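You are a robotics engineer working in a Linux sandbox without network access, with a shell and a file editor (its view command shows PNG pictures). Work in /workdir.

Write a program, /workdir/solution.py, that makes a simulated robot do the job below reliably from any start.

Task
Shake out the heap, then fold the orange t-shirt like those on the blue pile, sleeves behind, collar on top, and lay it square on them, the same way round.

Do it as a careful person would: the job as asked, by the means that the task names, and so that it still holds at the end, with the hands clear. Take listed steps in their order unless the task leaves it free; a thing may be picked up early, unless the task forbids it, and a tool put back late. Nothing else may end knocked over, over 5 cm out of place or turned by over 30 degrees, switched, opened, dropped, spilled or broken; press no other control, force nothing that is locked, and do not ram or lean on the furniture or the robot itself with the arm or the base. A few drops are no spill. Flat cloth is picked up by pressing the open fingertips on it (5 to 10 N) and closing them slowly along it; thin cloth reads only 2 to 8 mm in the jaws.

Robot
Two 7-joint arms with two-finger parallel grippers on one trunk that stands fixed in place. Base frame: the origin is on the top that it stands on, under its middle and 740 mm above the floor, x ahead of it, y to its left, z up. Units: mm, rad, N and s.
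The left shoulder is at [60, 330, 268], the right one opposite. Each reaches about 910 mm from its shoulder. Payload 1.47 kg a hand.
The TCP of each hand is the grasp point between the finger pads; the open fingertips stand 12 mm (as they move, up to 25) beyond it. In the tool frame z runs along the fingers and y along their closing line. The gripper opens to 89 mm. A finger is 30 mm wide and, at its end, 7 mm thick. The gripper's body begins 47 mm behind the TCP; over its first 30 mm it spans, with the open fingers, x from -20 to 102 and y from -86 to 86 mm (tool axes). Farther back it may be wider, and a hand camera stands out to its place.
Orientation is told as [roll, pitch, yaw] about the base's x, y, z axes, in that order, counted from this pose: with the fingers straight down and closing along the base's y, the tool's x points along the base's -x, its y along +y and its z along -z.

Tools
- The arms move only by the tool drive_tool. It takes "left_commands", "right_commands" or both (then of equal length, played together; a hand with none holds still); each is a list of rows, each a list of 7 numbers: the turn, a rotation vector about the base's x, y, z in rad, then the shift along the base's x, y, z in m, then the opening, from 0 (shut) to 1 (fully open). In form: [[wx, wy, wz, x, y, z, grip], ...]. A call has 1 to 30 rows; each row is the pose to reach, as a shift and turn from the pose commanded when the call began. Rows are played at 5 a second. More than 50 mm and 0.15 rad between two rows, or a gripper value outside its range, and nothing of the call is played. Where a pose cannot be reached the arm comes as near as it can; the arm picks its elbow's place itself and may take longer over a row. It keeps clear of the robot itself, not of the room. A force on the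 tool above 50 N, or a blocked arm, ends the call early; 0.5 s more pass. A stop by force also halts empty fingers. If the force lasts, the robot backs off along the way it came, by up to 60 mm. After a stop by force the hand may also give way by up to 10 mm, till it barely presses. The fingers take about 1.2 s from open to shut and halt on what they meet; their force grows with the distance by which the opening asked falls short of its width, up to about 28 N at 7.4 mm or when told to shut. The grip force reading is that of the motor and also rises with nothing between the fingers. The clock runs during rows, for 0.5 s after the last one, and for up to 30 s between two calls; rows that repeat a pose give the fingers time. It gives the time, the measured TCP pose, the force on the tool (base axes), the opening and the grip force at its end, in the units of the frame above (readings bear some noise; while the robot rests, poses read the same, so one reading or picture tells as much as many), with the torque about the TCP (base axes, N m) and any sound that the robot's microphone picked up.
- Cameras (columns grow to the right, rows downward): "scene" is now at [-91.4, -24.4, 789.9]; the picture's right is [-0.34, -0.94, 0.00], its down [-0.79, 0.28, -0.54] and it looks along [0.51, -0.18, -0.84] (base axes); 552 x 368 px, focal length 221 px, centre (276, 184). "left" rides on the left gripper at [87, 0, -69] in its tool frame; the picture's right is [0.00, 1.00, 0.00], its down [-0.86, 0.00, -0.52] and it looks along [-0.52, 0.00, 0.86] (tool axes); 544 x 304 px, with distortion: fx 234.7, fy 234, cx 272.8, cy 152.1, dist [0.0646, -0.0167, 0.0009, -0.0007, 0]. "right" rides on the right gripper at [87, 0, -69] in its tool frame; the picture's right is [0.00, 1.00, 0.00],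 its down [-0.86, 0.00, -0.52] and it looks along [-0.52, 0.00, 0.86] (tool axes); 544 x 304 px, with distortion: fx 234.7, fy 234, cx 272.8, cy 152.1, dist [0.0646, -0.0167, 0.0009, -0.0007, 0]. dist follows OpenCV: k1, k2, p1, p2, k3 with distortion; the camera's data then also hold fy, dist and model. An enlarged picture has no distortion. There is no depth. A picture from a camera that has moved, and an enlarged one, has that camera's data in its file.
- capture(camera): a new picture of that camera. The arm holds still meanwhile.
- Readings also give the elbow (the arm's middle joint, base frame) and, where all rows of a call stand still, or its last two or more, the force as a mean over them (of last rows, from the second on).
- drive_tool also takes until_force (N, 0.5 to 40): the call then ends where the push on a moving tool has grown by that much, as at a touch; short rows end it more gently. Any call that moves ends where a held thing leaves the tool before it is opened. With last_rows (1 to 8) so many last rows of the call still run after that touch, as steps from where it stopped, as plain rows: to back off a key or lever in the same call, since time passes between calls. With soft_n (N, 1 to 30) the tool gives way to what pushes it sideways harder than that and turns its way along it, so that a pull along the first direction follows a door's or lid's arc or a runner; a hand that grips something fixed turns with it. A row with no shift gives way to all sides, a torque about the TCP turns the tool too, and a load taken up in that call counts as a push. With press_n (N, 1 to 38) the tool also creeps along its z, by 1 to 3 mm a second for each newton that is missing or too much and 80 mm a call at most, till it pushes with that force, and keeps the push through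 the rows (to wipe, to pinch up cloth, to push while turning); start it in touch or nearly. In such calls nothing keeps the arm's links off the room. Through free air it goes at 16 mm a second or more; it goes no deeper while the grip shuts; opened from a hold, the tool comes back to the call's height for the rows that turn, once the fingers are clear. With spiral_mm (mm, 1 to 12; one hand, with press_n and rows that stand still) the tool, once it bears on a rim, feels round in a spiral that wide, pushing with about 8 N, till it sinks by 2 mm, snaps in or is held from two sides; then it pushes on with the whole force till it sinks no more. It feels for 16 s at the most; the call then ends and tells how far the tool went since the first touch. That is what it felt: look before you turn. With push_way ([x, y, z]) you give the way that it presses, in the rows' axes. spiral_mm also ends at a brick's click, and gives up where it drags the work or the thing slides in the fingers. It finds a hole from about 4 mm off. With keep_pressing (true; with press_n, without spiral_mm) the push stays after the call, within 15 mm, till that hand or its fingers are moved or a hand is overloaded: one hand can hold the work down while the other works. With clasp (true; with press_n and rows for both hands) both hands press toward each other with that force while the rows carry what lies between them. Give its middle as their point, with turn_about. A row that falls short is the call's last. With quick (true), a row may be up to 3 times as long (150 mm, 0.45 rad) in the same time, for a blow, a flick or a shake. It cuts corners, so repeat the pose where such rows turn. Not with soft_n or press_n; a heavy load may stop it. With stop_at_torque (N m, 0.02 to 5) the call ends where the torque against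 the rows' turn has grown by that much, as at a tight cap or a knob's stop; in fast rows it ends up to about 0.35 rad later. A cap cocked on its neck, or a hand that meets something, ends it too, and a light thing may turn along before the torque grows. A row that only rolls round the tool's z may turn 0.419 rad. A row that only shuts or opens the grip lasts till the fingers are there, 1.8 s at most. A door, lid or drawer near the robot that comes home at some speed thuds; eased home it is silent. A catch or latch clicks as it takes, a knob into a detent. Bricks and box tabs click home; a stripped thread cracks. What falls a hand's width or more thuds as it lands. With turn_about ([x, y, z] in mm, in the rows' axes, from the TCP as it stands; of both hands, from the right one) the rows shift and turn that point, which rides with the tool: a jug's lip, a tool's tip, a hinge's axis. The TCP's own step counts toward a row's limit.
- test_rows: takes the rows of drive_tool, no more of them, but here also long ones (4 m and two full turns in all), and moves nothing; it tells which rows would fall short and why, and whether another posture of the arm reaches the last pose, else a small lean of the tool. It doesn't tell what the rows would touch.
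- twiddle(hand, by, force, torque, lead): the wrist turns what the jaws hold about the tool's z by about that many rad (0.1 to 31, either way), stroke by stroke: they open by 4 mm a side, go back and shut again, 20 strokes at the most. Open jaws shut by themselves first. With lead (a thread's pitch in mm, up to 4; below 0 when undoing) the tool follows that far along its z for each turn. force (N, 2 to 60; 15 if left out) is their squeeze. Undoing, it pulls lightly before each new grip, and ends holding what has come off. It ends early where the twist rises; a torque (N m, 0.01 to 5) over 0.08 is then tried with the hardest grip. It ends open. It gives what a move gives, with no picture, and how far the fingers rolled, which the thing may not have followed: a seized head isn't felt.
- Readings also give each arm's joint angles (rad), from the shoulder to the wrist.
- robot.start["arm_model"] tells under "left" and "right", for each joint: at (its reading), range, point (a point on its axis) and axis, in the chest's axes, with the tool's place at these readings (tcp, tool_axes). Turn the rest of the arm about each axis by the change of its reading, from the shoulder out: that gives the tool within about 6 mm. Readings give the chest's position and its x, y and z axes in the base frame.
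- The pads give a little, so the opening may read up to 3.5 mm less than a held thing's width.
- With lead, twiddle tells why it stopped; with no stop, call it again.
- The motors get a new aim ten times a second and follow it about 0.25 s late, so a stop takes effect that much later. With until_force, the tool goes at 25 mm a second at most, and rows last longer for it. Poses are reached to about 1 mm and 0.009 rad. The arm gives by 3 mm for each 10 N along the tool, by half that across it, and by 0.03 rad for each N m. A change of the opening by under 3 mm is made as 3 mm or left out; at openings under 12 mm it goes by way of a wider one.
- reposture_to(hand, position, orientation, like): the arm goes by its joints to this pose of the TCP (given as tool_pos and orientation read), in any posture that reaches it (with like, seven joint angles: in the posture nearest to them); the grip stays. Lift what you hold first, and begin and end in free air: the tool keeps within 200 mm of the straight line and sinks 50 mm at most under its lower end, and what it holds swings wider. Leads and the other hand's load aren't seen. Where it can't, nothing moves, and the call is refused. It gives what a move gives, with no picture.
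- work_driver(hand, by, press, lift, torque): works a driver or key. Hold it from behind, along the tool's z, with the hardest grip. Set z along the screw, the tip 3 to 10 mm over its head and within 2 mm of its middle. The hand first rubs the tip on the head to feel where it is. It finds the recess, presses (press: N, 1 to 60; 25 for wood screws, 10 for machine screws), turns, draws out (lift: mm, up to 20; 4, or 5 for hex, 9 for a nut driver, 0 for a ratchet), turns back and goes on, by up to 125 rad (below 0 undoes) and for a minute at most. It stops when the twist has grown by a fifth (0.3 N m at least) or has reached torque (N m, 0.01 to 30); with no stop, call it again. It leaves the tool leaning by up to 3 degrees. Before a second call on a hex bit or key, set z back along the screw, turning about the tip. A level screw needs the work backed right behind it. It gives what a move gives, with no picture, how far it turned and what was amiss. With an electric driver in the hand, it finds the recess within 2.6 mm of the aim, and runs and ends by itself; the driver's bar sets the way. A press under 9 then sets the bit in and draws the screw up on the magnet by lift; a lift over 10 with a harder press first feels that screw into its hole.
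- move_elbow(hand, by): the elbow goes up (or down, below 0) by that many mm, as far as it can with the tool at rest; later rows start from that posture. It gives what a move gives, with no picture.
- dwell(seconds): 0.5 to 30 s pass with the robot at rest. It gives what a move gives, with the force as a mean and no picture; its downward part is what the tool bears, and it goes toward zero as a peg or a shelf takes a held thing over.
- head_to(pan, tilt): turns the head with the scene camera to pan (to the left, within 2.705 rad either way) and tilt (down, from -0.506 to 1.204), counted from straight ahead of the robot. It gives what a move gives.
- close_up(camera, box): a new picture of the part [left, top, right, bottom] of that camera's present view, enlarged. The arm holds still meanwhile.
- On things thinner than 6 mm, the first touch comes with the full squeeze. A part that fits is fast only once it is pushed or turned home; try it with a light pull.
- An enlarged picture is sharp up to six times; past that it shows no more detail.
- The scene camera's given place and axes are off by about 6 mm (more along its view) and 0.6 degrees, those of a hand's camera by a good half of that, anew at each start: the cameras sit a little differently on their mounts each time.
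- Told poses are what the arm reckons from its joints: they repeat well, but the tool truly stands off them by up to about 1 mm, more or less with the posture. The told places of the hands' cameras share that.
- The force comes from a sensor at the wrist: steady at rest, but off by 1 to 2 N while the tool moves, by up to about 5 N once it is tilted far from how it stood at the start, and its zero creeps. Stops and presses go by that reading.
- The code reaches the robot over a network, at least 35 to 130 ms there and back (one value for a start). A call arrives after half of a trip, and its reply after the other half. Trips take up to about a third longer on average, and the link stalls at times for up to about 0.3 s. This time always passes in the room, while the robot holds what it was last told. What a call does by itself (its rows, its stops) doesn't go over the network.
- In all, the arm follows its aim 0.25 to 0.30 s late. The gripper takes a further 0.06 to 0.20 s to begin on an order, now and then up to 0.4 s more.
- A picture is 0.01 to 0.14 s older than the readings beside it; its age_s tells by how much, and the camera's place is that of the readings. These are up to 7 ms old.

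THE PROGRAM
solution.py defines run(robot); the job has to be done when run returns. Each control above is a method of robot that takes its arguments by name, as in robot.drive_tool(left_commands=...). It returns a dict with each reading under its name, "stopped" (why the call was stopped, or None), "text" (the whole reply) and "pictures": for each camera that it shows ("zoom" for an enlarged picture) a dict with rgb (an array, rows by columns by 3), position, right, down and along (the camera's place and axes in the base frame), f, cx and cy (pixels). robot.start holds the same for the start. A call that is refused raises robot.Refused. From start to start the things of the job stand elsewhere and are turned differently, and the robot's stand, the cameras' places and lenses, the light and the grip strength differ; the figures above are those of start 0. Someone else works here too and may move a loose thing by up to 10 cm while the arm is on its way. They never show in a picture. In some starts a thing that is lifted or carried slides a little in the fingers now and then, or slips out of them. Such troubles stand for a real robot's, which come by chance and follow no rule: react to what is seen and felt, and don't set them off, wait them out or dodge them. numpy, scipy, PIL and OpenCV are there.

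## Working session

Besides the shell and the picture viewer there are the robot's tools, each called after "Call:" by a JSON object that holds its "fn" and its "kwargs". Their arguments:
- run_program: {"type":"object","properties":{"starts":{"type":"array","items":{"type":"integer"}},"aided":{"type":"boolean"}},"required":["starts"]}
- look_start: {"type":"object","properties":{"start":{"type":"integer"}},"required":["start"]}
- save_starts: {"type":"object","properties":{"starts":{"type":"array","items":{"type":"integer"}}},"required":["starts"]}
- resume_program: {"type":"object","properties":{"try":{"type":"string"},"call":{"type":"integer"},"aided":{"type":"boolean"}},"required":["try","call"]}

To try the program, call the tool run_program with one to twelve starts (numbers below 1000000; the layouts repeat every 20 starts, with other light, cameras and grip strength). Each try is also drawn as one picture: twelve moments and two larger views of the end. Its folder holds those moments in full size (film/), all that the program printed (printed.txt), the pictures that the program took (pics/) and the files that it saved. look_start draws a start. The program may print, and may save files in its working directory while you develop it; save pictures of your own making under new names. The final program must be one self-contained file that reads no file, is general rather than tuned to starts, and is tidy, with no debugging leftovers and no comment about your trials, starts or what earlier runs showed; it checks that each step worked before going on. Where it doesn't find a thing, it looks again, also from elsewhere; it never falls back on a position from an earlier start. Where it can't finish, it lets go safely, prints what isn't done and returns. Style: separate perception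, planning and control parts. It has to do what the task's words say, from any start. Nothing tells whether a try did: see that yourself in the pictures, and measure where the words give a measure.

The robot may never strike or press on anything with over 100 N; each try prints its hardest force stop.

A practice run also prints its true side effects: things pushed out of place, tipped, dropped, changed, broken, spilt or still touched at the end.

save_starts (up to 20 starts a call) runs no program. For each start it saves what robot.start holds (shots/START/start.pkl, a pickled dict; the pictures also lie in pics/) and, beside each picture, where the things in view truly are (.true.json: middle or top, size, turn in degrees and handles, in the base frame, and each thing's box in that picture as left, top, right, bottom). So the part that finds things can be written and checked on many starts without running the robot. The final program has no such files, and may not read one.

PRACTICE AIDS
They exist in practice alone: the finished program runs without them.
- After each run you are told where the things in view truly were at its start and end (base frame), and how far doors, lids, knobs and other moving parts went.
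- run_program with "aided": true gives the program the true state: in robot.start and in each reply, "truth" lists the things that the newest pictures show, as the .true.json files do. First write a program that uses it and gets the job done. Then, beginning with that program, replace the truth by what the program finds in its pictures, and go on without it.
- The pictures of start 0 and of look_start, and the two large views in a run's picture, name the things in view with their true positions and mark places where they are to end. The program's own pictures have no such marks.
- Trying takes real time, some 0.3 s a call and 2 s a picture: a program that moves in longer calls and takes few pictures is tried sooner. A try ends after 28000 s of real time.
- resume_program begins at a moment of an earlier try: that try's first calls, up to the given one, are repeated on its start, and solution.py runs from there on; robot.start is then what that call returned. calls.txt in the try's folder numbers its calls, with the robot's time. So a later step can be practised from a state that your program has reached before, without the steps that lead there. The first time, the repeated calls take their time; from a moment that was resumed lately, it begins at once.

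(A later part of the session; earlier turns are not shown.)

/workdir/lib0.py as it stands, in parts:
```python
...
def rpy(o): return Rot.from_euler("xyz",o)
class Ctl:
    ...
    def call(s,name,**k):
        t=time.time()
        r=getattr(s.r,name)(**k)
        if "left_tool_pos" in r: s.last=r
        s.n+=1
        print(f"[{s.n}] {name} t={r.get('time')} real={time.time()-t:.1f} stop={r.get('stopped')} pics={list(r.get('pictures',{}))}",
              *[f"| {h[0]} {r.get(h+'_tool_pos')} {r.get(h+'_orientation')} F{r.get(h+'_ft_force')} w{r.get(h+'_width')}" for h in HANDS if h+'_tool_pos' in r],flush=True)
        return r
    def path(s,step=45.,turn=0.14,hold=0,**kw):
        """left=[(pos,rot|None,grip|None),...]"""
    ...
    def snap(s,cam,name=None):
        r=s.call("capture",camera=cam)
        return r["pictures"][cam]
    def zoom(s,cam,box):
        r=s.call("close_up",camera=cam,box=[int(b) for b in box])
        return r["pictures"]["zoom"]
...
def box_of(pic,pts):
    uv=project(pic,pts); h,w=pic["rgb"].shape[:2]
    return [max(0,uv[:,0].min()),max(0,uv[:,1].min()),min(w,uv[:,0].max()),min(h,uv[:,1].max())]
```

Call:
{"fn": "run_program", "kwargs": {"starts": [3], "aided": true}}

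```text
start 3: the program ran to its end; ended at 20 s after 15 calls; force stops 0; side effects: none; picture: runs/003_start3/film.png
truly, at the start (base frame, mm): orange t-shirt middle [392.0, -119.0, 32.0], its own corners (two of the hem, then the upper outer ends) [[471.0, -115.0, 1.0], [399.0, -124.0, 1.0], [343.0, -21.0, 1.0], [447.0, -196.0, 1.0]], the middle of its top edge [308.0, -97.0, 5.0], 20% lying open; folded blue t-shirt middle [419.0, 251.0, 31.0], turned 96.0 degrees; folded blue t-shirt middle [407.0, 242.0, 10.0], turned 93.0 degrees
truly, at the end (base frame, mm): orange t-shirt middle [392.0, -119.0, 32.0], its own corners (two of the hem, then the upper outer ends) [[471.0, -115.0, 1.0], [399.0, -124.0, 1.0], [343.0, -21.0, 1.0], [447.0, -196.0, 1.0]], the middle of its top edge [308.0, -97.0, 5.0], 20% lying open; folded blue t-shirt middle [419.0, 251.0, 31.0], turned 96.0 degrees; yellow dish towel middle [181.0, 691.0, 29.0], its own corners [[67.0, 745.0, 6.0], [165.0, 699.0, 1.0], [259.0, 643.0, 1.0], [150.0, 630.0, 1.0]], 16% lying open; folded blue t-shirt middle [407.0, 242.0, 10.0], turned 93.0 degrees
, 'right_joint angles', 'right_elbow', "left joints allow a turn about the tool's z of", 'chest position', 'chest axes', 'head pan, tilt', 'truth', 'pictures'])
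[2] head_to t=4.2 real=1.4 stop=None pics=[] | l [400.6, 299.6, 330.0] [0.0, 0.0, 0.0] F[-0.1, -0.2, 0.1] w88.7 | r [374.1, -491.6, 274.8] [0.0, 0.0, -0.002] F[0.2, 0.0, 0.0] w88.7
[3] capture t=None real=1.0 stop=None pics=['scene']
[4] close_up t=None real=0.8 stop=None pics=['zoom']
[5] drive_tool t=6.7 real=3.3 stop=None pics=[] | l [419.0, 241.0, 250.3] [-0.002, 0.499, -0.003] F[-0.1, -0.3, -0.2] w88.7 | r [374.2, -491.5, 274.8] [0.0, 0.0, 0.0] F[0.1, 0.1, 0.1] w88.7
[6] capture t=None real=1.1 stop=None pics=['left']
[7] drive_tool t=9.9 real=4.3 stop=None pics=[] | l [421.2, 239.2, 249.8] [-0.002, -0.499, 0.002] F[-0.1, 0.2, 0.7] w88.7 | r [374.1, -491.6, 274.9] [-0.002, 0.0, -0.002] F[0.1, 0.0, 0.0] w88.7
[8] capture t=None real=2.0 stop=None pics=['left']
[9] drive_tool t=12.2 real=3.5 stop=None pics=[] | l [449.1, 550.4, 329.9] [-0.003, 0.002, 0.0] F[0.1, 0.0, -0.3] w88.7 | r [374.2, -491.6, 274.9] [-0.002, 0.0, 0.0] F[0.0, 0.0, 0.1] w88.7
[10] capture t=None real=1.1 stop=None pics=['scene']
[11] close_up t=None real=0.8 stop=None pics=['zoom']
[12] close_up t=None real=0.7 stop=None pics=['zoom']
[13] head_to t=14.3 real=2.3 stop=None pics=[] | l [449.3, 550.3, 330.3] [0.002, 0.0, 0.0] F[0.1, -0.1, 0.0] w88.7 | r [374.1, -491.6, 274.8] [0.0, 0.0, -0.002] F[0.1, 0.1, 0.1] w88.7
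[14] capture t=None real=1.4 stop=None pics=['scene']
[15] dwell t=20.1 real=6.0 stop=None pics=[] | l [449.3, 550.3, 330.2] [0.002, 0.0, 0.0] F[0.1, 0.0, -0.1] w88.7 | r [374.1, -491.6, 274.8] [0.0, 0.0, -0.002] F[0.1, 0.0, 0.1] w88.7
time: 20.1
left_tool_pos: [449.3, 550.3, 330.2]
left_orientation: [0.002, 0.0, 0.0]
left_ft_force: [0.1, 0.0, -0.1]
left_mean force: [0.08, -0.01, -0.09]
left_wrist_torque: [0.0, 0.02, 0.0]
left_width: 88.7
left_grip_force: 0.0
left_joint angles: [1.206, -0.803, -1.182, 1.812, -0.733, 1.669, -3.061]
left_elbow: [35.1, 531.1, 485.9]
right_tool_pos: [374.1, -491.6, 274.8]
right_orientation: [0.0, 0.0, -0.002]
right_ft_force: [0.1, 0.0, 0.1]
right_mean force: [0.14, 0.09, 0.09]
right_wrist_torque: [0.0, 0.01, 0.0]
right_width: 88.7
right_grip_force: 0.0
right_joint angles: [-1.056, -0.485, 0.483, 2.309, 0.229, 1.276, 2.454]
right_elbow: [33.9, -235.0, 549.0]
chest position: [0.2, 0.1, 268.0]
chest axes: [[1.0, 0.0, 0.0], [0.0, 1.0, 0.0], [0.0, 0.0, 1.0]]
head pan, tilt: [0.899, 0.798]
```

```bash
cd /workdir; ls -R runs/003_start3; head -c 5000 runs/003_start3/printed.txt; cat runs/003_start3/calls.txt
```

```text
runs/003_start3:
calls.txt
film
film.png
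pics
printed.txt
solution.py

runs/003_start3/film:
00_0s.png
01_4s.png
02_4s.png
03_10s.png
04_10s.png
05_12s.png
06_12s.png
07_14s.png
08_14s.png
09_20s.png
10_20s.png
11_20s.png

runs/003_start3/pics:
000_left.json
000_left.png
000_right.json
000_right.png
000_scene.json
000_scene.png
003_scene.json
003_scene.png
004_zoom.json
004_zoom.png
006_left.json
006_left.png
009_left.json
009_left.png
011_scene.json
011_scene.png
012_zoom.json
012_zoom.png
013_zoom.json
013_zoom.png
015_scene.json
015_scene.png
[{'name': 'orange t-shirt', 'centre': [392.0, -119.0, 32.0], 'corners': [[493.0, -171.0, 4.0], [344.0, -2.0, 8.0], [294.0, -75.0, 2.0], [463.0, -219.0, 4.0]], 'top_z': 111.0, 'own_corners': [[471.0, -115.0, 1.0], [399.0, -124.0, 1.0], [343.0, -21.0, 1.0], [447.0, -196.0, 1.0]], 'lies_open': 0.2, 'neck': [308.0, -97.0, 5.0]}, {'name': 'folded blue t-shirt', 'centre': [419.0, 251.0, 31.0], 'size': [189.0, 229.0, 21.0], 'yaw': 96.0, 'tilt': 0, 'foot_top_z': [21.0, 42.0]}, {'name': 'folded blue t-shirt', 'centre': [407.0, 242.0, 10.0], 'size': [189.0, 229.0, 21.0], 'yaw': 93.0, 'tilt': 0, 'foot_top_z': [-2.0, 22.0]}]
[1] drive_tool t=3.0 real=3.9 stop=None pics=[] | l [400.6, 299.6, 329.9] [0.0, 0.0, 0.0] F[0.0, -0.3, 0.0] w88.7 | r [374.1, -491.6, 274.9] [-0.002, 0.0, -0.002] F[-0.1, 0.0, 0.1] w88.7
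time: 3.0
left_tool_pos: [400.6, 299.6, 329.9]
left_orientation: [0.0, 0.0, 0.0]
left_ft_force: [0.0, -0.3, 0.0]
left_wrist_torque: [0.04, 0.0, 0.0]
left_width: 88.7
left_grip_force: 0.0
left_joint angles: [0.367, -0.478, -0.215, 2.19, -0.099, 1.421, -2.953]
left_elbow: [-19.0, 371.9, 552.0]
right_tool_pos: [374.1, -491.6, 274.9]
right_orientation: [-0.002, 0.0, -0.002]
right_ft_force: [-0.1, 0.0, 0.1]
right_wrist_torque: [-0.01, -0.01, 0.0]
right_width: 88.7
right_grip_force: 0.0
right_joint angles: [-1.056, -0.485, 0.483, 2.309, 0.229, 1.276, 2.454]
right_elbow: [33.9, -235.0, 549.0]
left joints allow a turn about the tool's z of: [0.175, -6.283]
chest position: [0.2, 0.1, 268.0]
chest axes: [[1.0, 0.0, 0.0], [0.0, 1.0, 0.0], [0.0, 0.0, 1.0]]
head pan, tilt: [-0.19, 1.011]
dict_keys(['stopped', 'text', 'time', 'left_tool_pos', 'left_orientation', 'left_ft_force', 'left_wrist_torque', 'left_width', 'left_grip_force', 'left_joint angles', 'left_elbow', 'right_tool_pos', 'right_orientation', 'right_ft_force', 'right_wrist_torque', 'right_width', 'right_grip_force', 'right_joint angles', 'right_elbow', "left joints allow a turn about the tool's z of", 'chest position', 'chest axes', 'head pan, tilt', 'truth', 'pictures'])
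[2] head_to t=4.2 real=1.4 stop=None pics=[] | l [400.6, 299.6, 330.0] [0.0, 0.0, 0.0] F[-0.1, -0.2, 0.1] w88.7 | r [374.1, -491.6, 274.8] [0.0, 0.0, -0.002] F[0.2, 0.0, 0.0] w88.7
[3] capture t=None real=1.0 stop=None pics=['scene']
[4] close_up t=None real=0.8 stop=None pics=['zoom']
[5] drive_tool t=6.7 real=3.3 stop=None pics=[] | l [419.0, 241.0, 250.3] [-0.002, 0.499, -0.003] F[-0.1, -0.3, -0.2] w88.7 | r [374.2, -491.5, 274.8] [0.0, 0.0, 0.0] F[0.1, 0.1, 0.1] w88.7
[6] capture t=None real=1.1 stop=None pics=['left']
[7] drive_tool t=9.9 real=4.3 stop=None pics=[] | l [421.2, 239.2, 249.8] [-0.002, -0.499, 0.002] F[-0.1, 0.2, 0.7] w88.7 | r [374.1, -491.6, 274.9] [-0.002, 0.0, -0.002] F[0.1, 0.0, 0.0] w88.7
[8] capture t=None real=2.0 stop=None pics=['left']
[9] drive_tool t=12.2 real=3.5 stop=None pics=[] | l [449.1, 550.4, 329.9] [-0.003, 0.002, 0.0] F[0.1, 0.0, -0.3] w88.7 | r [374.2, -491.6, 274.9] [-0.002, 0.0, 0.0] F[0.0, 0.0, 0.1] w88.7
[10] capture t=None real=1.1 stop=None pics=['scene']
[11] close_up t=None real=0.8 stop=None pics=['zoom']
[12] close_up t=None real=0.7 stop=None pics=['zoom']
[13] head_to t=14.3 real=2.3 stop=None pics=[] | l [449.3, 550.3, 330.3] [0.002, 0.0, 0.0] F[0.1, -0.1, 0.0] w88.7 | r [374.1, -491.6, 274.8] [0.0, 0.0, -0.002] F[0.1, 0.1, 0.1] w88.7
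[14] capture t=None real=1.4 stop=None pics=['scene']
[15] dwell t=20.1 real=6.0 stop=None pics=[] | l [449.3, 550.3, 330.2] [0.002, 0.0, 0.0] F[0.1, 0.0, -0.1] w88.7 | r [374.1, -491.6, 274.8] [0.0, 0.0, -0.002] F[0.1, 0.0, 0.1] w88.7
time: 20.1
left_tool_pos: [449.3, 550.3, 330.2]
left_orientation: [0.002, 0.0, 0.0]
left_ft_force: [0.1, 0.0, -0.1]
left_mean force: [0.08, -0.01, -0.09]
left_wrist_torque: [0.0, 0.02, 0.0]
left_width: 88.7
left_grip_force: 0.0
left_joint angles: [1.206, -0.803, -1.182, 1.812, -0.733, 1.669, -3.061]
left_elbow: [35.1, 531.1, 485.9]
right_tool_pos: [374.1, -491.6, 274.8]
right_orientation: [0.0, 0.0, -0.002]
right_ft_force: [0.1, 0.0, 0.1]
right_mean force: [0.14, 0.09, 0.09]
right_wrist_torque: [0.0, 0.01, 0.0]
right_width: 88.7
right_grip_force: 0.0
right_joint angles: [-1.056, -0.485, 0.483, 2.309, 0.229, 1.276, 2.454]
right_elbow: [33.9, -235.0, 549.0]
chest position: [0.2, 0.1, 268.0]
chest axes: [[1.0, 0.0, 0.0], [0.0, 1.0, 0.0], [0.0, 0.0, 1.0]]
head pan, tilt: [0.899, 0.798]
1 3.0 s drive_tool
2 4.2 s head_to
3 4.4 s capture
4 4.5 s close_up
5 6.7 s drive_tool
6 6.8 s capture
7 9.9 s drive_tool
8 10.0 s capture
9 12.2 s drive_tool
10 12.4 s capture
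11 12.5 s close_up
12 12.6 s close_up
13 14.3 s head_to
14 14.5 s capture
15 20.1 s dwell
```

View /workdir/runs/003_start3/film.png

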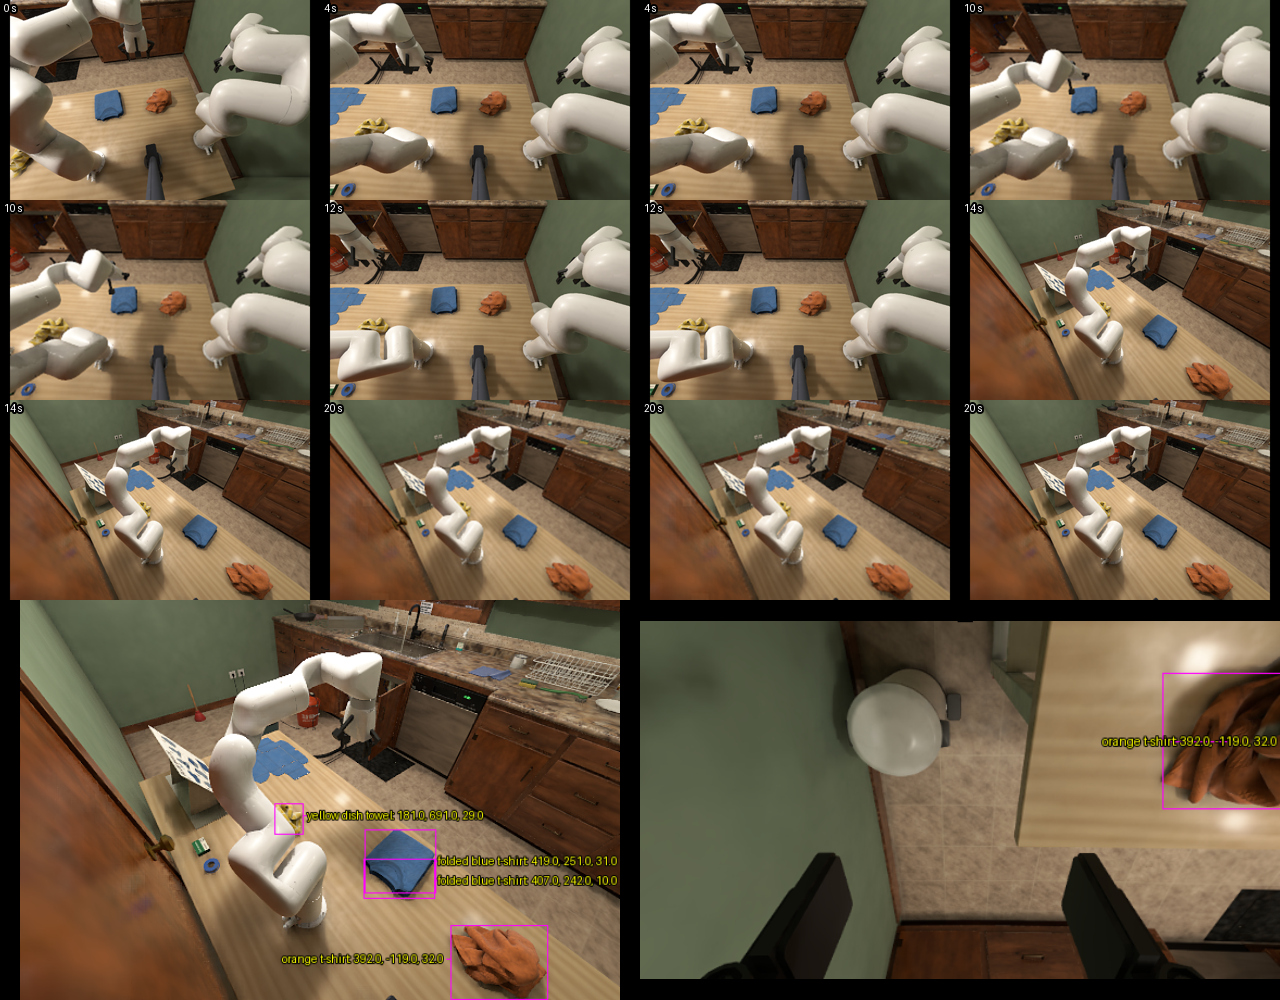

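```bash
cd /workdir; cat > mont.py <<'EOF'
import sys,cv2,numpy as np,os
def mont(files,out,cols=3,w=550,h=None):
    ims=[]
    for f in files:
        im=cv2.imread(f) if isinstance(f,str) else f
        hh=h or int(w*0.68)
        s=min(w/im.shape[1],hh/im.shape[0])
        im2=cv2.resize(im,None,fx=s,fy=s,interpolation=cv2.INTER_AREA if s<1 else cv2.INTER_CUBIC)
        c=np.zeros((hh,w,3),np.uint8); c[:min(hh,im2.shape[0]),:min(w,im2.shape[1])]=im2[:hh,:w]
        if isinstance(f,str): cv2.putText(c,os.path.basename(f)[:-4],(4,16),0,0.5,(0,255,255),1)
        ims.append(c)
    while len(ims)%cols: ims.append(ims[0]*0)
    cv2.imwrite(out,np.vstack([np.hstack(ims[i:i+cols]) for i in range(0,len(ims),cols)]))
if __name__=="__main__":
    mont(sys.argv[4:],sys.argv[1],int(sys.argv[2]),int(sys.argv[3]))
EOF
P=runs/003_start3/pics; python3 mont.py tmp/m.png 2 750 $P/004_zoom.png $P/006_left.png $P/009_left.png $P/011_scene.png $P/012_zoom.png $P/013_zoom.png; cat $P/012_zoom.json $P/011_scene.json; python3 -c "
import cv2
for n in ['004','012','013']: print(cv2.imread('$P/'+n+'_zoom.png').shape)"
```

```text
{"position": [-87.1, -0.1, 789.9], "right": [-0.0014, -1.0, 0.0], "down": [-0.8409, 0.0012, -0.5412], "along": [0.5412, -0.0008, -0.8409], "f": 1330.7, "cx": 658.6, "cy": 146.0, "age_s": 0.089}{"position": [-87.1, -0.1, 789.9], "right": [-0.0015, -1.0, 0.0], "down": [-0.8409, 0.0012, -0.5412], "along": [0.5412, -0.0008, -0.8409], "f": 227.8, "cx": 276.0, "cy": 184.0, "age_s": 0.113}(368, 552, 3)
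(368, 552, 3)
(368, 552, 3)
```

View /workdir/tmp/m.png

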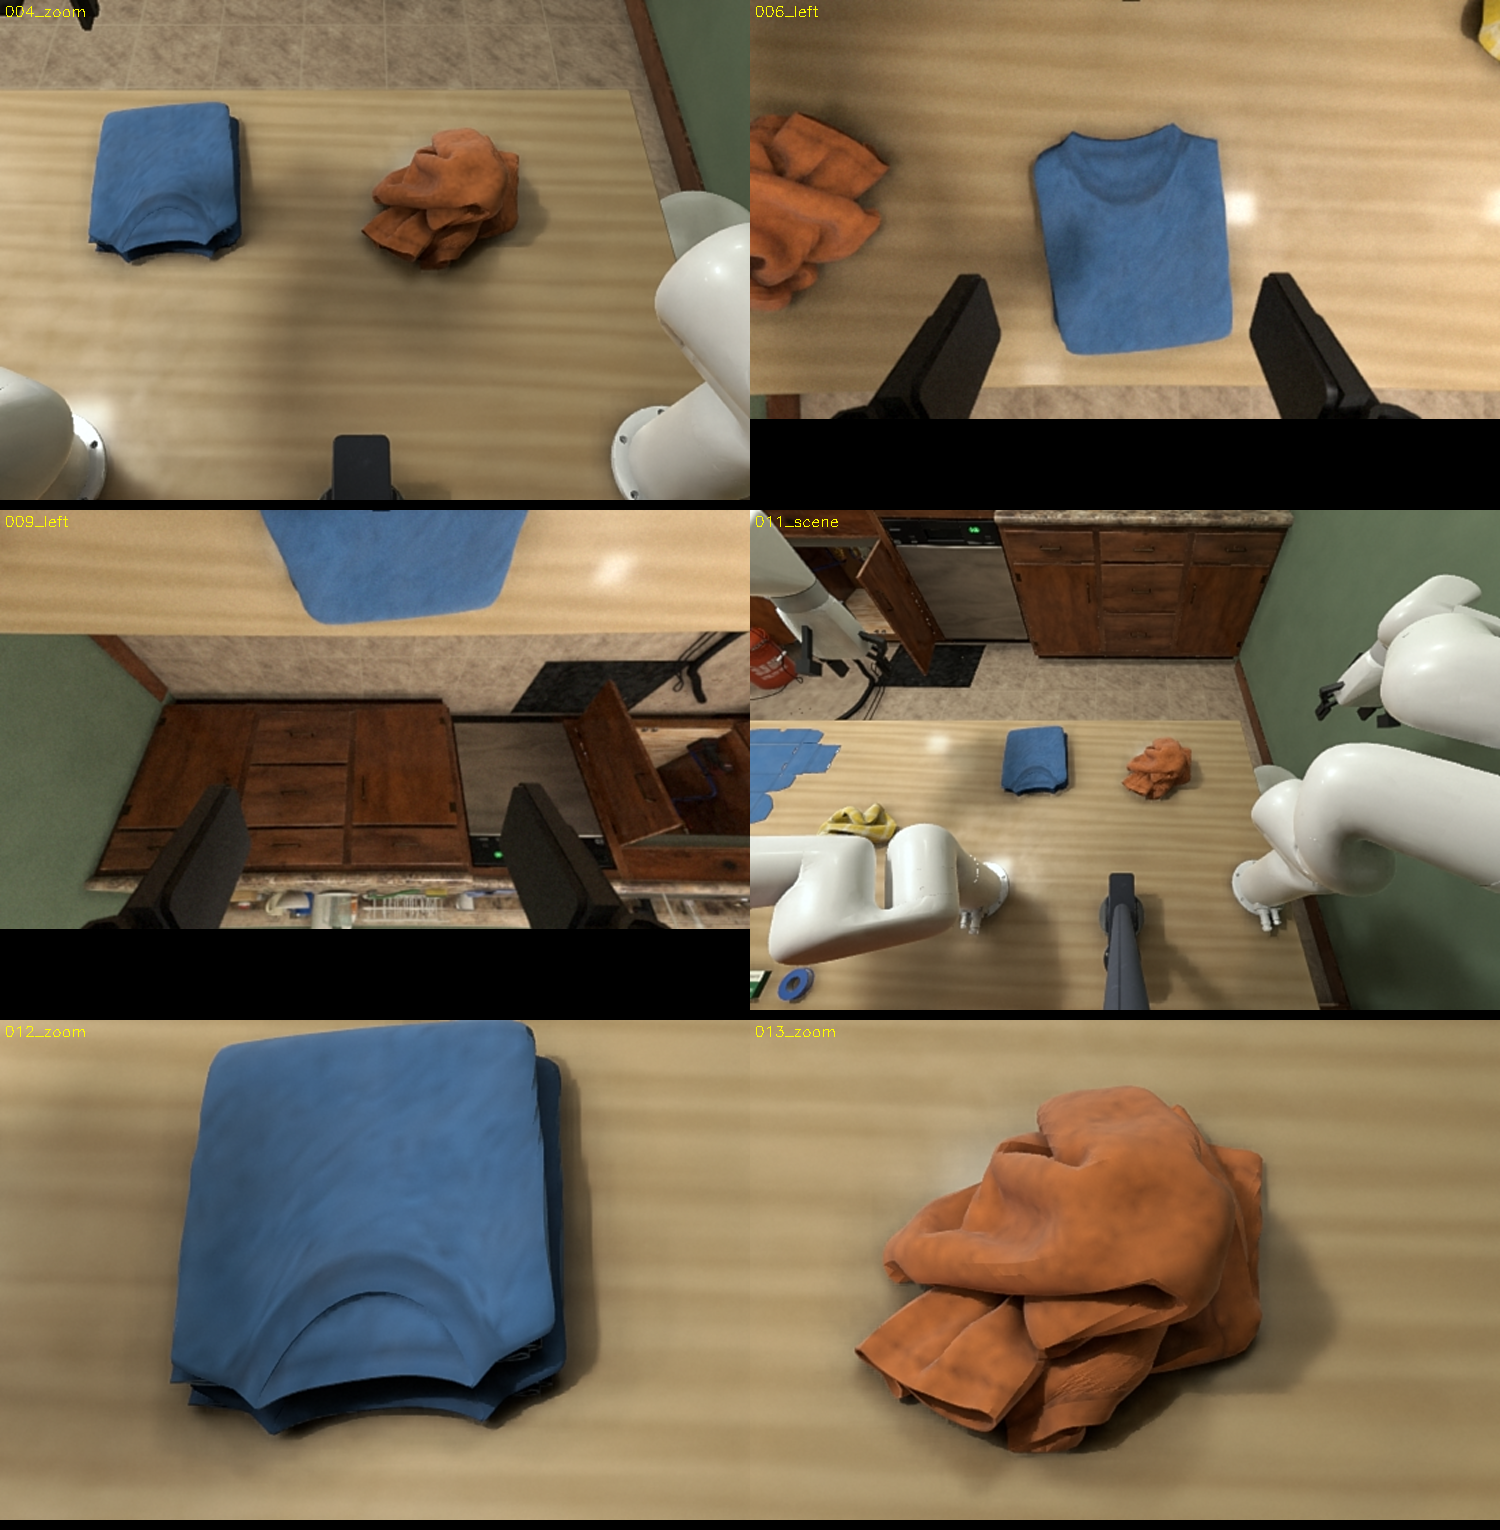

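```bash
cd /workdir; cat lib0.py > solution.py; cat >> solution.py <<'EOF'
def run(robot):
    c=Ctl(robot)
    r=c.call("head_to",pan=0.0,tilt=0.9)
    c.path(left=[((400,300,330),(0,0,1.5),None)],right=[((400,-250,300),(0,0,1.5),None)])
    c.path(right=[((400,-119,200),(0,0,3.1),0.7),((400,-119,100),None,None)])
    c.snap("right")
    c.path(right=[((400,-119,45),None,None)],until_force=6)
    c.snap("right")
    r=c.path(right=[(None,None,0.0)],hold=3)
    print(r["text"])
    c.path(right=[((420,-100,300),None,None)])
    c.snap("scene")
    up=Rot.from_euler("y",-1.3)*rpy((0,0,np.pi))
    c.path(right=[((480,-50,700),up,None)])
    r=c.call("dwell",seconds=1.5); print(r["text"], r.get("truth"))
    c.call("head_to",pan=0.0,tilt=0.65)
    p=c.snap("scene")
    c.zoom("scene",box_of(p,[(480,-350,750),(480,250,750),(480,-350,0),(480,250,0)]))
EOF
```

```text
(no output)
```

Call:
{"fn": "run_program", "kwargs": {"starts": [3,5], "aided": true}}

```text
start 3: the program ran to its end; ended at 22 s after 14 calls; force stops 0; side effects: child tee is still touched; picture: runs/004_start3/film.png
truly, at the start (base frame, mm): orange t-shirt middle [392.0, -119.0, 32.0], its own corners (two of the hem, then the upper outer ends) [[471.0, -115.0, 1.0], [399.0, -124.0, 1.0], [343.0, -21.0, 1.0], [447.0, -196.0, 1.0]], the middle of its top edge [308.0, -97.0, 5.0], 20% lying open; folded blue t-shirt middle [419.0, 251.0, 31.0], turned 96.0 degrees; folded blue t-shirt middle [407.0, 242.0, 10.0], turned 93.0 degrees
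truly, at the end (base frame, mm): orange t-shirt middle [527.0, -49.0, 658.0], its own corners (two of the hem, then the upper outer ends) [[590.0, -27.0, 624.0], [522.0, -50.0, 683.0], [549.0, -11.0, 574.0], [600.0, -61.0, 551.0]], the middle of its top edge [503.0, -36.0, 572.0], 12% lying open; folded blue t-shirt middle [419.0, 251.0, 31.0], turned 96.0 degrees; folded blue t-shirt middle [407.0, 242.0, 10.0], turned 93.0 degrees

chest position: [0.2, 0.1, 268.0]
chest axes: [[1.0, 0.0, 0.0], [0.0, 1.0, 0.0], [0.0, 0.0, 1.0]]
head pan, tilt: [0.0, 0.899]
[8] drive_tool t=15.7 real=34.7 stop=None pics=[] | l [399.8, 299.6, 330.0] [0.004, 0.002, 1.496] F[0.0, -0.1, -0.1] w88.7 | r [420.3, -100.8, 298.3] [0.002, -0.003, 3.098] F[0.2, 0.0, -1.3] w12.7
[9] capture t=None real=3.4 stop=None pics=['scene']
[10] drive_tool t=18.5 real=45.1 stop=None pics=[] | l [399.8, 299.6, 330.1] [0.004, 0.002, 1.496] F[0.0, 0.0, 0.0] w88.7 | r [479.9, -49.8, 701.3] [-0.007, 1.3, 3.133] F[-0.3, 1.1, -0.6] w12.7
[11] dwell t=20.6 real=26.8 stop=None pics=[] | l [399.8, 299.6, 330.0] [0.004, 0.002, 1.496] F[0.0, -0.3, 0.0] w88.7 | r [480.2, -49.8, 701.0] [-0.007, 1.3, 3.135] F[0.2, 1.5, -0.4] w12.7
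time: 20.6
left_tool_pos: [399.8, 299.6, 330.0]
left_orientation: [0.004, 0.002, 1.496]
left_ft_force: [0.0, -0.3, 0.0]
left_mean force: [0.01, -0.13, -0.03]
left_wrist_torque: [0.05, 0.0, 0.0]
left_width: 88.7
left_grip_force: 0.0
left_joint angles: [0.253, -0.468, -0.129, 2.189, -0.056, 1.421, -1.501]
left_elbow: [-20.7, 357.9, 553.1]
right_tool_pos: [480.2, -49.8, 701.0]
right_orientation: [-0.007, 1.3, 3.135]
right_ft_force: [0.2, 1.5, -0.4]
right_mean force: [0.19, 1.56, -0.47]
right_wrist_torque: [-0.07, 0.06, -0.23]
right_width: 12.7
right_grip_force: 28.1
right_joint angles: [-0.415, -0.565, 0.784, 1.656, -0.23, 0.712, 0.632]
right_elbow: [-39.9, -245.0, 535.0]
chest position: [0.2, 0.1, 268.0]
chest axes: [[1.0, 0.0, 0.0], [0.0, 1.0, 0.0], [0.0, 0.0, 1.0]]
head pan, tilt: [0.0, 0.899] [{'name': 'orange t-shirt', 'centre': [527.0, -49.0, 658.0], 'corners': [[606.0, -7.0, 630.0], [474.0, -2.0, 601.0], [458.0, -78.0, 668.0], [582.0, -118.0, 582.0]], 'top_z': 740.0, 'own_corners': [[590.0, -27.0, 624.0], [522.0, -50.0, 683.0], [549.0, -11.0, 574.0], [600.0, -61.0, 551.0]], 'lies_open': 0.12, 'neck': [503.0, -36.0, 572.0]}, {'name': 'folded blue t-shirt', 'centre': [419.0, 251.0, 31.0], 'size': [189.0, 229.0, 21.0], 'yaw': 96.0, 'tilt': 0, 'foot_top_z': [21.0, 42.0]}, {'name': 'folded blue t-shirt', 'centre': [407.0, 242.0, 10.0], 'size': [189.0, 229.0, 21.0], 'yaw': 93.0, 'tilt': 0, 'foot_top_z': [-2.0, 22.0]}]
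[12] head_to t=22.1 real=17.5 stop=None pics=[] | l [399.8, 299.6, 330.0] [0.004, 0.002, 1.496] F[0.2, -0.1, 0.0] w88.7 | r [480.2, -49.8, 701.0] [-0.005, 1.3, 3.135] F[0.2, 1.6, -0.4] w12.7
[13] capture t=None real=3.5 stop=None pics=['scene']
[14] close_up t=None real=2.8 stop=None pics=['zoom']

start 5: the program ran to its end; ended at 22 s after 14 calls; force stops 0; side effects: child tee is still touched; picture: runs/004_start5/film.png
truly, at the start (base frame, mm): orange t-shirt middle [398.0, -101.0, 32.0], its own corners (two of the hem, then the upper outer ends) [[319.0, -105.0, 1.0], [391.0, -96.0, 1.0], [447.0, -199.0, 1.0], [343.0, -24.0, 1.0]], the middle of its top edge [482.0, -123.0, 5.0], 20% lying open
truly, at the end (base frame, mm): orange t-shirt middle [518.0, -49.0, 640.0], its own corners (two of the hem, then the upper outer ends) [[490.0, -79.0, 533.0], [541.0, -49.0, 618.0], [538.0, -122.0, 672.0], [535.0, -29.0, 424.0]], the middle of its top edge [577.0, -118.0, 652.0], 10% lying open; folded blue t-shirt middle [361.0, 370.0, 31.0], turned 75.0 degrees; folded blue t-shirt middle [351.0, 370.0, 10.0], turned 73.0 degrees
ition: [-0.0, -0.0, 267.9]
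chest axes: [[1.0, 0.0, 0.0], [0.0, 1.0, 0.0], [0.0, 0.0, 1.0]]
head pan, tilt: [-0.002, 0.901]
[8] drive_tool t=15.3 real=27.9 stop=None pics=[] | l [399.7, 299.6, 330.1] [0.0, 0.002, 1.496] F[-0.6, 0.2, 0.0] w88.8 | r [419.6, -100.5, 299.4] [0.007, -0.004, 3.096] F[0.0, 0.0, -0.1] w12.0
[9] capture t=None real=1.8 stop=None pics=['scene']
[10] drive_tool t=18.1 real=34.7 stop=None pics=[] | l [399.7, 299.6, 330.1] [0.0, 0.002, 1.496] F[-0.3, 0.2, 0.0] w88.8 | r [480.0, -49.7, 700.5] [-0.001, 1.3, -3.137] F[0.4, 0.5, -0.8] w11.6
[11] dwell t=20.2 real=22.6 stop=None pics=[] | l [399.7, 299.6, 330.1] [0.0, 0.002, 1.496] F[-0.4, -0.1, 0.2] w88.8 | r [480.0, -49.6, 700.4] [-0.005, 1.299, -3.138] F[0.2, 0.6, -0.8] w11.6
time: 20.2
left_tool_pos: [399.7, 299.6, 330.1]
left_orientation: [0.0, 0.002, 1.496]
left_ft_force: [-0.4, -0.1, 0.2]
left_mean force: [-0.49, 0.08, 0.12]
left_wrist_torque: [0.02, -0.06, 0.0]
left_width: 88.8
left_grip_force: 0.2
left_joint angles: [0.243, -0.473, -0.12, 2.194, -0.052, 1.417, -1.503]
left_elbow: [-22.9, 357.0, 553.0]
right_tool_pos: [480.0, -49.6, 700.4]
right_orientation: [-0.005, 1.299, -3.138]
right_ft_force: [0.2, 0.6, -0.8]
right_mean force: [0.29, 0.5, -0.83]
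right_wrist_torque: [-0.08, -0.02, -0.05]
right_width: 11.6
right_grip_force: 26.4
right_joint angles: [-0.34, -0.532, 0.752, 1.66, -0.309, 0.717, 0.674]
right_elbow: [-37.2, -258.0, 540.1]
chest position: [-0.0, -0.0, 267.9]
chest axes: [[1.0, 0.0, 0.0], [0.0, 1.0, 0.0], [0.0, 0.0, 1.0]]
head pan, tilt: [-0.002, 0.901] [{'name': 'orange t-shirt', 'centre': [518.0, -49.0, 640.0], 'corners': [[586.0, -90.0, 571.0], [527.0, 8.0, 685.0], [453.0, -57.0, 675.0], [552.0, -138.0, 691.0]], 'top_z': 754.0, 'own_corners': [[490.0, -79.0, 533.0], [541.0, -49.0, 618.0], [538.0, -123.0, 672.0], [535.0, -29.0, 424.0]], 'lies_open': 0.1, 'neck': [577.0, -118.0, 652.0]}, {'name': 'folded blue t-shirt', 'centre': [361.0, 370.0, 31.0], 'size': [189.0, 229.0, 21.0], 'yaw': 75.0, 'tilt': 0, 'foot_top_z': [21.0, 42.0]}, {'name': 'folded blue t-shirt', 'centre': [351.0, 370.0, 10.0], 'size': [189.0, 229.0, 21.0], 'yaw': 73.0, 'tilt': 0, 'foot_top_z': [-2.0, 22.0]}]
[12] head_to t=21.4 real=13.2 stop=None pics=[] | l [399.7, 299.6, 330.1] [0.0, 0.002, 1.496] F[-0.3, 0.1, 0.1] w88.8 | r [480.0, -49.6, 700.3] [-0.005, 1.299, -3.14] F[0.2, 0.4, -0.8] w11.6
[13] capture t=None real=2.7 stop=None pics=['scene']
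[14] close_up t=None real=1.8 stop=None pics=['zoom']
```

```bash
cd /workdir; ls runs; grep '^\[' runs/*_start5/printed.txt | cut -c1-260
```

```text
002_start1
003_start3
004_start3
004_start5
[1] head_to t=1.3 real=1.7 stop=None pics=[] | l [391.1, -20.1, 362.9] [0.0, 0.0, 0.0] F[0.1, 0.1, 0.1] w88.8 | r [360.7, -412.8, 356.6] [0.0, -0.002, 0.0] F[0.0, 0.0, 0.1] w88.8
[2] drive_tool t=4.1 real=4.6 stop=None pics=[] | l [399.5, 300.1, 330.0] [0.0, 0.003, 1.499] F[-0.7, 0.1, 0.2] w88.8 | r [399.5, -249.1, 300.0] [-0.004, 0.003, 1.505] F[0.1, -0.1, -0.2] w88.8
[3] drive_tool t=7.8 real=11.5 stop=None pics=[] | l [399.6, 299.6, 330.1] [0.0, 0.002, 1.496] F[-0.6, 0.2, 0.2] w88.8 | r [399.8, -119.0, 99.6] [0.005, -0.005, 3.096] F[-0.1, 0.0, 0.2] w62.4
[4] capture t=None real=2.3 stop=None pics=['right']
[5] drive_tool t=10.7 real=28.1 stop=None pics=[] | l [399.6, 299.6, 330.1] [0.0, 0.002, 1.496] F[-0.5, 0.1, 0.1] w88.8 | r [400.5, -119.1, 45.4] [0.004, -0.005, 3.094] F[0.0, 0.0, 1.5] w62.4
[6] capture t=None real=1.8 stop=None pics=['right']
[7] drive_tool t=13.5 real=46.7 stop=None pics=[] | l [399.6, 299.6, 330.1] [0.0, 0.002, 1.496] F[-0.4, 0.2, 0.1] w88.8 | r [401.1, -119.4, 46.0] [0.005, 0.0, 3.098] F[0.0, 0.8, 2.7] w12.0
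[8] drive_tool t=15.3 real=27.9 stop=None pics=[] | l [399.7, 299.6, 330.1] [0.0, 0.002, 1.496] F[-0.6, 0.2, 0.0] w88.8 | r [419.6, -100.5, 299.4] [0.007, -0.004, 3.096] F[0.0, 0.0, -0.1] w12.0
[9] capture t=None real=1.8 stop=None pics=['scene']
[10] drive_tool t=18.1 real=34.7 stop=None pics=[] | l [399.7, 299.6, 330.1] [0.0, 0.002, 1.496] F[-0.3, 0.2, 0.0] w88.8 | r [480.0, -49.7, 700.5] [-0.001, 1.3, -3.137] F[0.4, 0.5, -0.8] w11.6
[11] dwell t=20.2 real=22.6 stop=None pics=[] | l [399.7, 299.6, 330.1] [0.0, 0.002, 1.496] F[-0.4, -0.1, 0.2] w88.8 | r [480.0, -49.6, 700.4] [-0.005, 1.299, -3.138] F[0.2, 0.6, -0.8] w11.6
[12] head_to t=21.4 real=13.2 stop=None pics=[] | l [399.7, 299.6, 330.1] [0.0, 0.002, 1.496] F[-0.3, 0.1, 0.1] w88.8 | r [480.0, -49.6, 700.3] [-0.005, 1.299, -3.14] F[0.2, 0.4, -0.8] w11.6
[13] capture t=None real=2.7 stop=None pics=['scene']
[14] close_up t=None real=1.8 stop=None pics=['zoom']
```

```bash
cd /workdir; python3 mont.py tmp/m.png 3 550 $(ls runs/004_start3/pics/*.png | grep -v 000_) $(ls runs/004_start5/pics/*.png | grep -v 000_); ls -la --time-style=full-iso runs/004_start*/ ; grep '^\[' runs/004_start3/printed.txt | cut -c1-60
```

```text
runs/004_start3/:
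total 1360
drwxr-xr-x 4 agent agent    4096 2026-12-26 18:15:52.492456674 +0000 .
drwxr-xr-x 6 agent agent    4096 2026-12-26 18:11:14.796444961 +0000 ..
-rw-r--r-- 1 agent agent     256 1970-01-01 00:00:00.000000000 +0000 calls.txt
drwxr-xr-x 2 agent agent    4096 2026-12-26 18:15:52.480456674 +0000 film
-rw-r--r-- 1 agent agent 1352104 1970-01-01 00:00:00.000000000 +0000 film.png
drwxr-xr-x 2 agent agent    4096 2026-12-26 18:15:07.180994956 +0000 pics
-rw-r--r-- 1 agent agent    4303 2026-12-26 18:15:07.184454763 +0000 printed.txt
-rw-r--r-- 1 agent agent    4404 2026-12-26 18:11:14.799771274 +0000 solution.py

runs/004_start5/:
total 1360
drwxr-xr-x 4 agent agent    4096 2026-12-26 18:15:17.856455213 +0000 .
drwxr-xr-x 6 agent agent    4096 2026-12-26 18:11:14.796444961 +0000 ..
-rw-r--r-- 1 agent agent     256 1970-01-01 00:00:00.000000000 +0000 calls.txt
drwxr-xr-x 2 agent agent    4096 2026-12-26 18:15:17.848455213 +0000 film
-rw-r--r-- 1 agent agent 1354431 1970-01-01 00:00:00.000000000 +0000 film.png
drwxr-xr-x 2 agent agent    4096 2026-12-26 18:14:36.251196123 +0000 pics
-rw-r--r-- 1 agent agent    4295 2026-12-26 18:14:36.256453459 +0000 printed.txt
-rw-r--r-- 1 agent agent    4404 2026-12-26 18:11:13.786538589 +0000 solution.py
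[1] head_to t=1.2 real=1.7 stop=None pics=[] | l [462.5, -12
[2] drive_tool t=4.3 real=5.5 stop=None pics=[] | l [400.1, 
[3] drive_tool t=8.0 real=9.3 stop=None pics=[] | l [399.7, 
[4] capture t=None real=3.0 stop=None pics=['right']
[5] drive_tool t=10.9 real=27.6 stop=None pics=[] | l [399.8
[6] capture t=None real=2.7 stop=None pics=['right']
[7] drive_tool t=13.8 real=47.8 stop=None pics=[] | l [399.8
[8] drive_tool t=15.7 real=34.7 stop=None pics=[] | l [399.8
[9] capture t=None real=3.4 stop=None pics=['scene']
[10] drive_tool t=18.5 real=45.1 stop=None pics=[] | l [399.
[11] dwell t=20.6 real=26.8 stop=None pics=[] | l [399.8, 29
[12] head_to t=22.1 real=17.5 stop=None pics=[] | l [399.8, 
[13] capture t=None real=3.5 stop=None pics=['scene']
[14] close_up t=None real=2.8 stop=None pics=['zoom']
```

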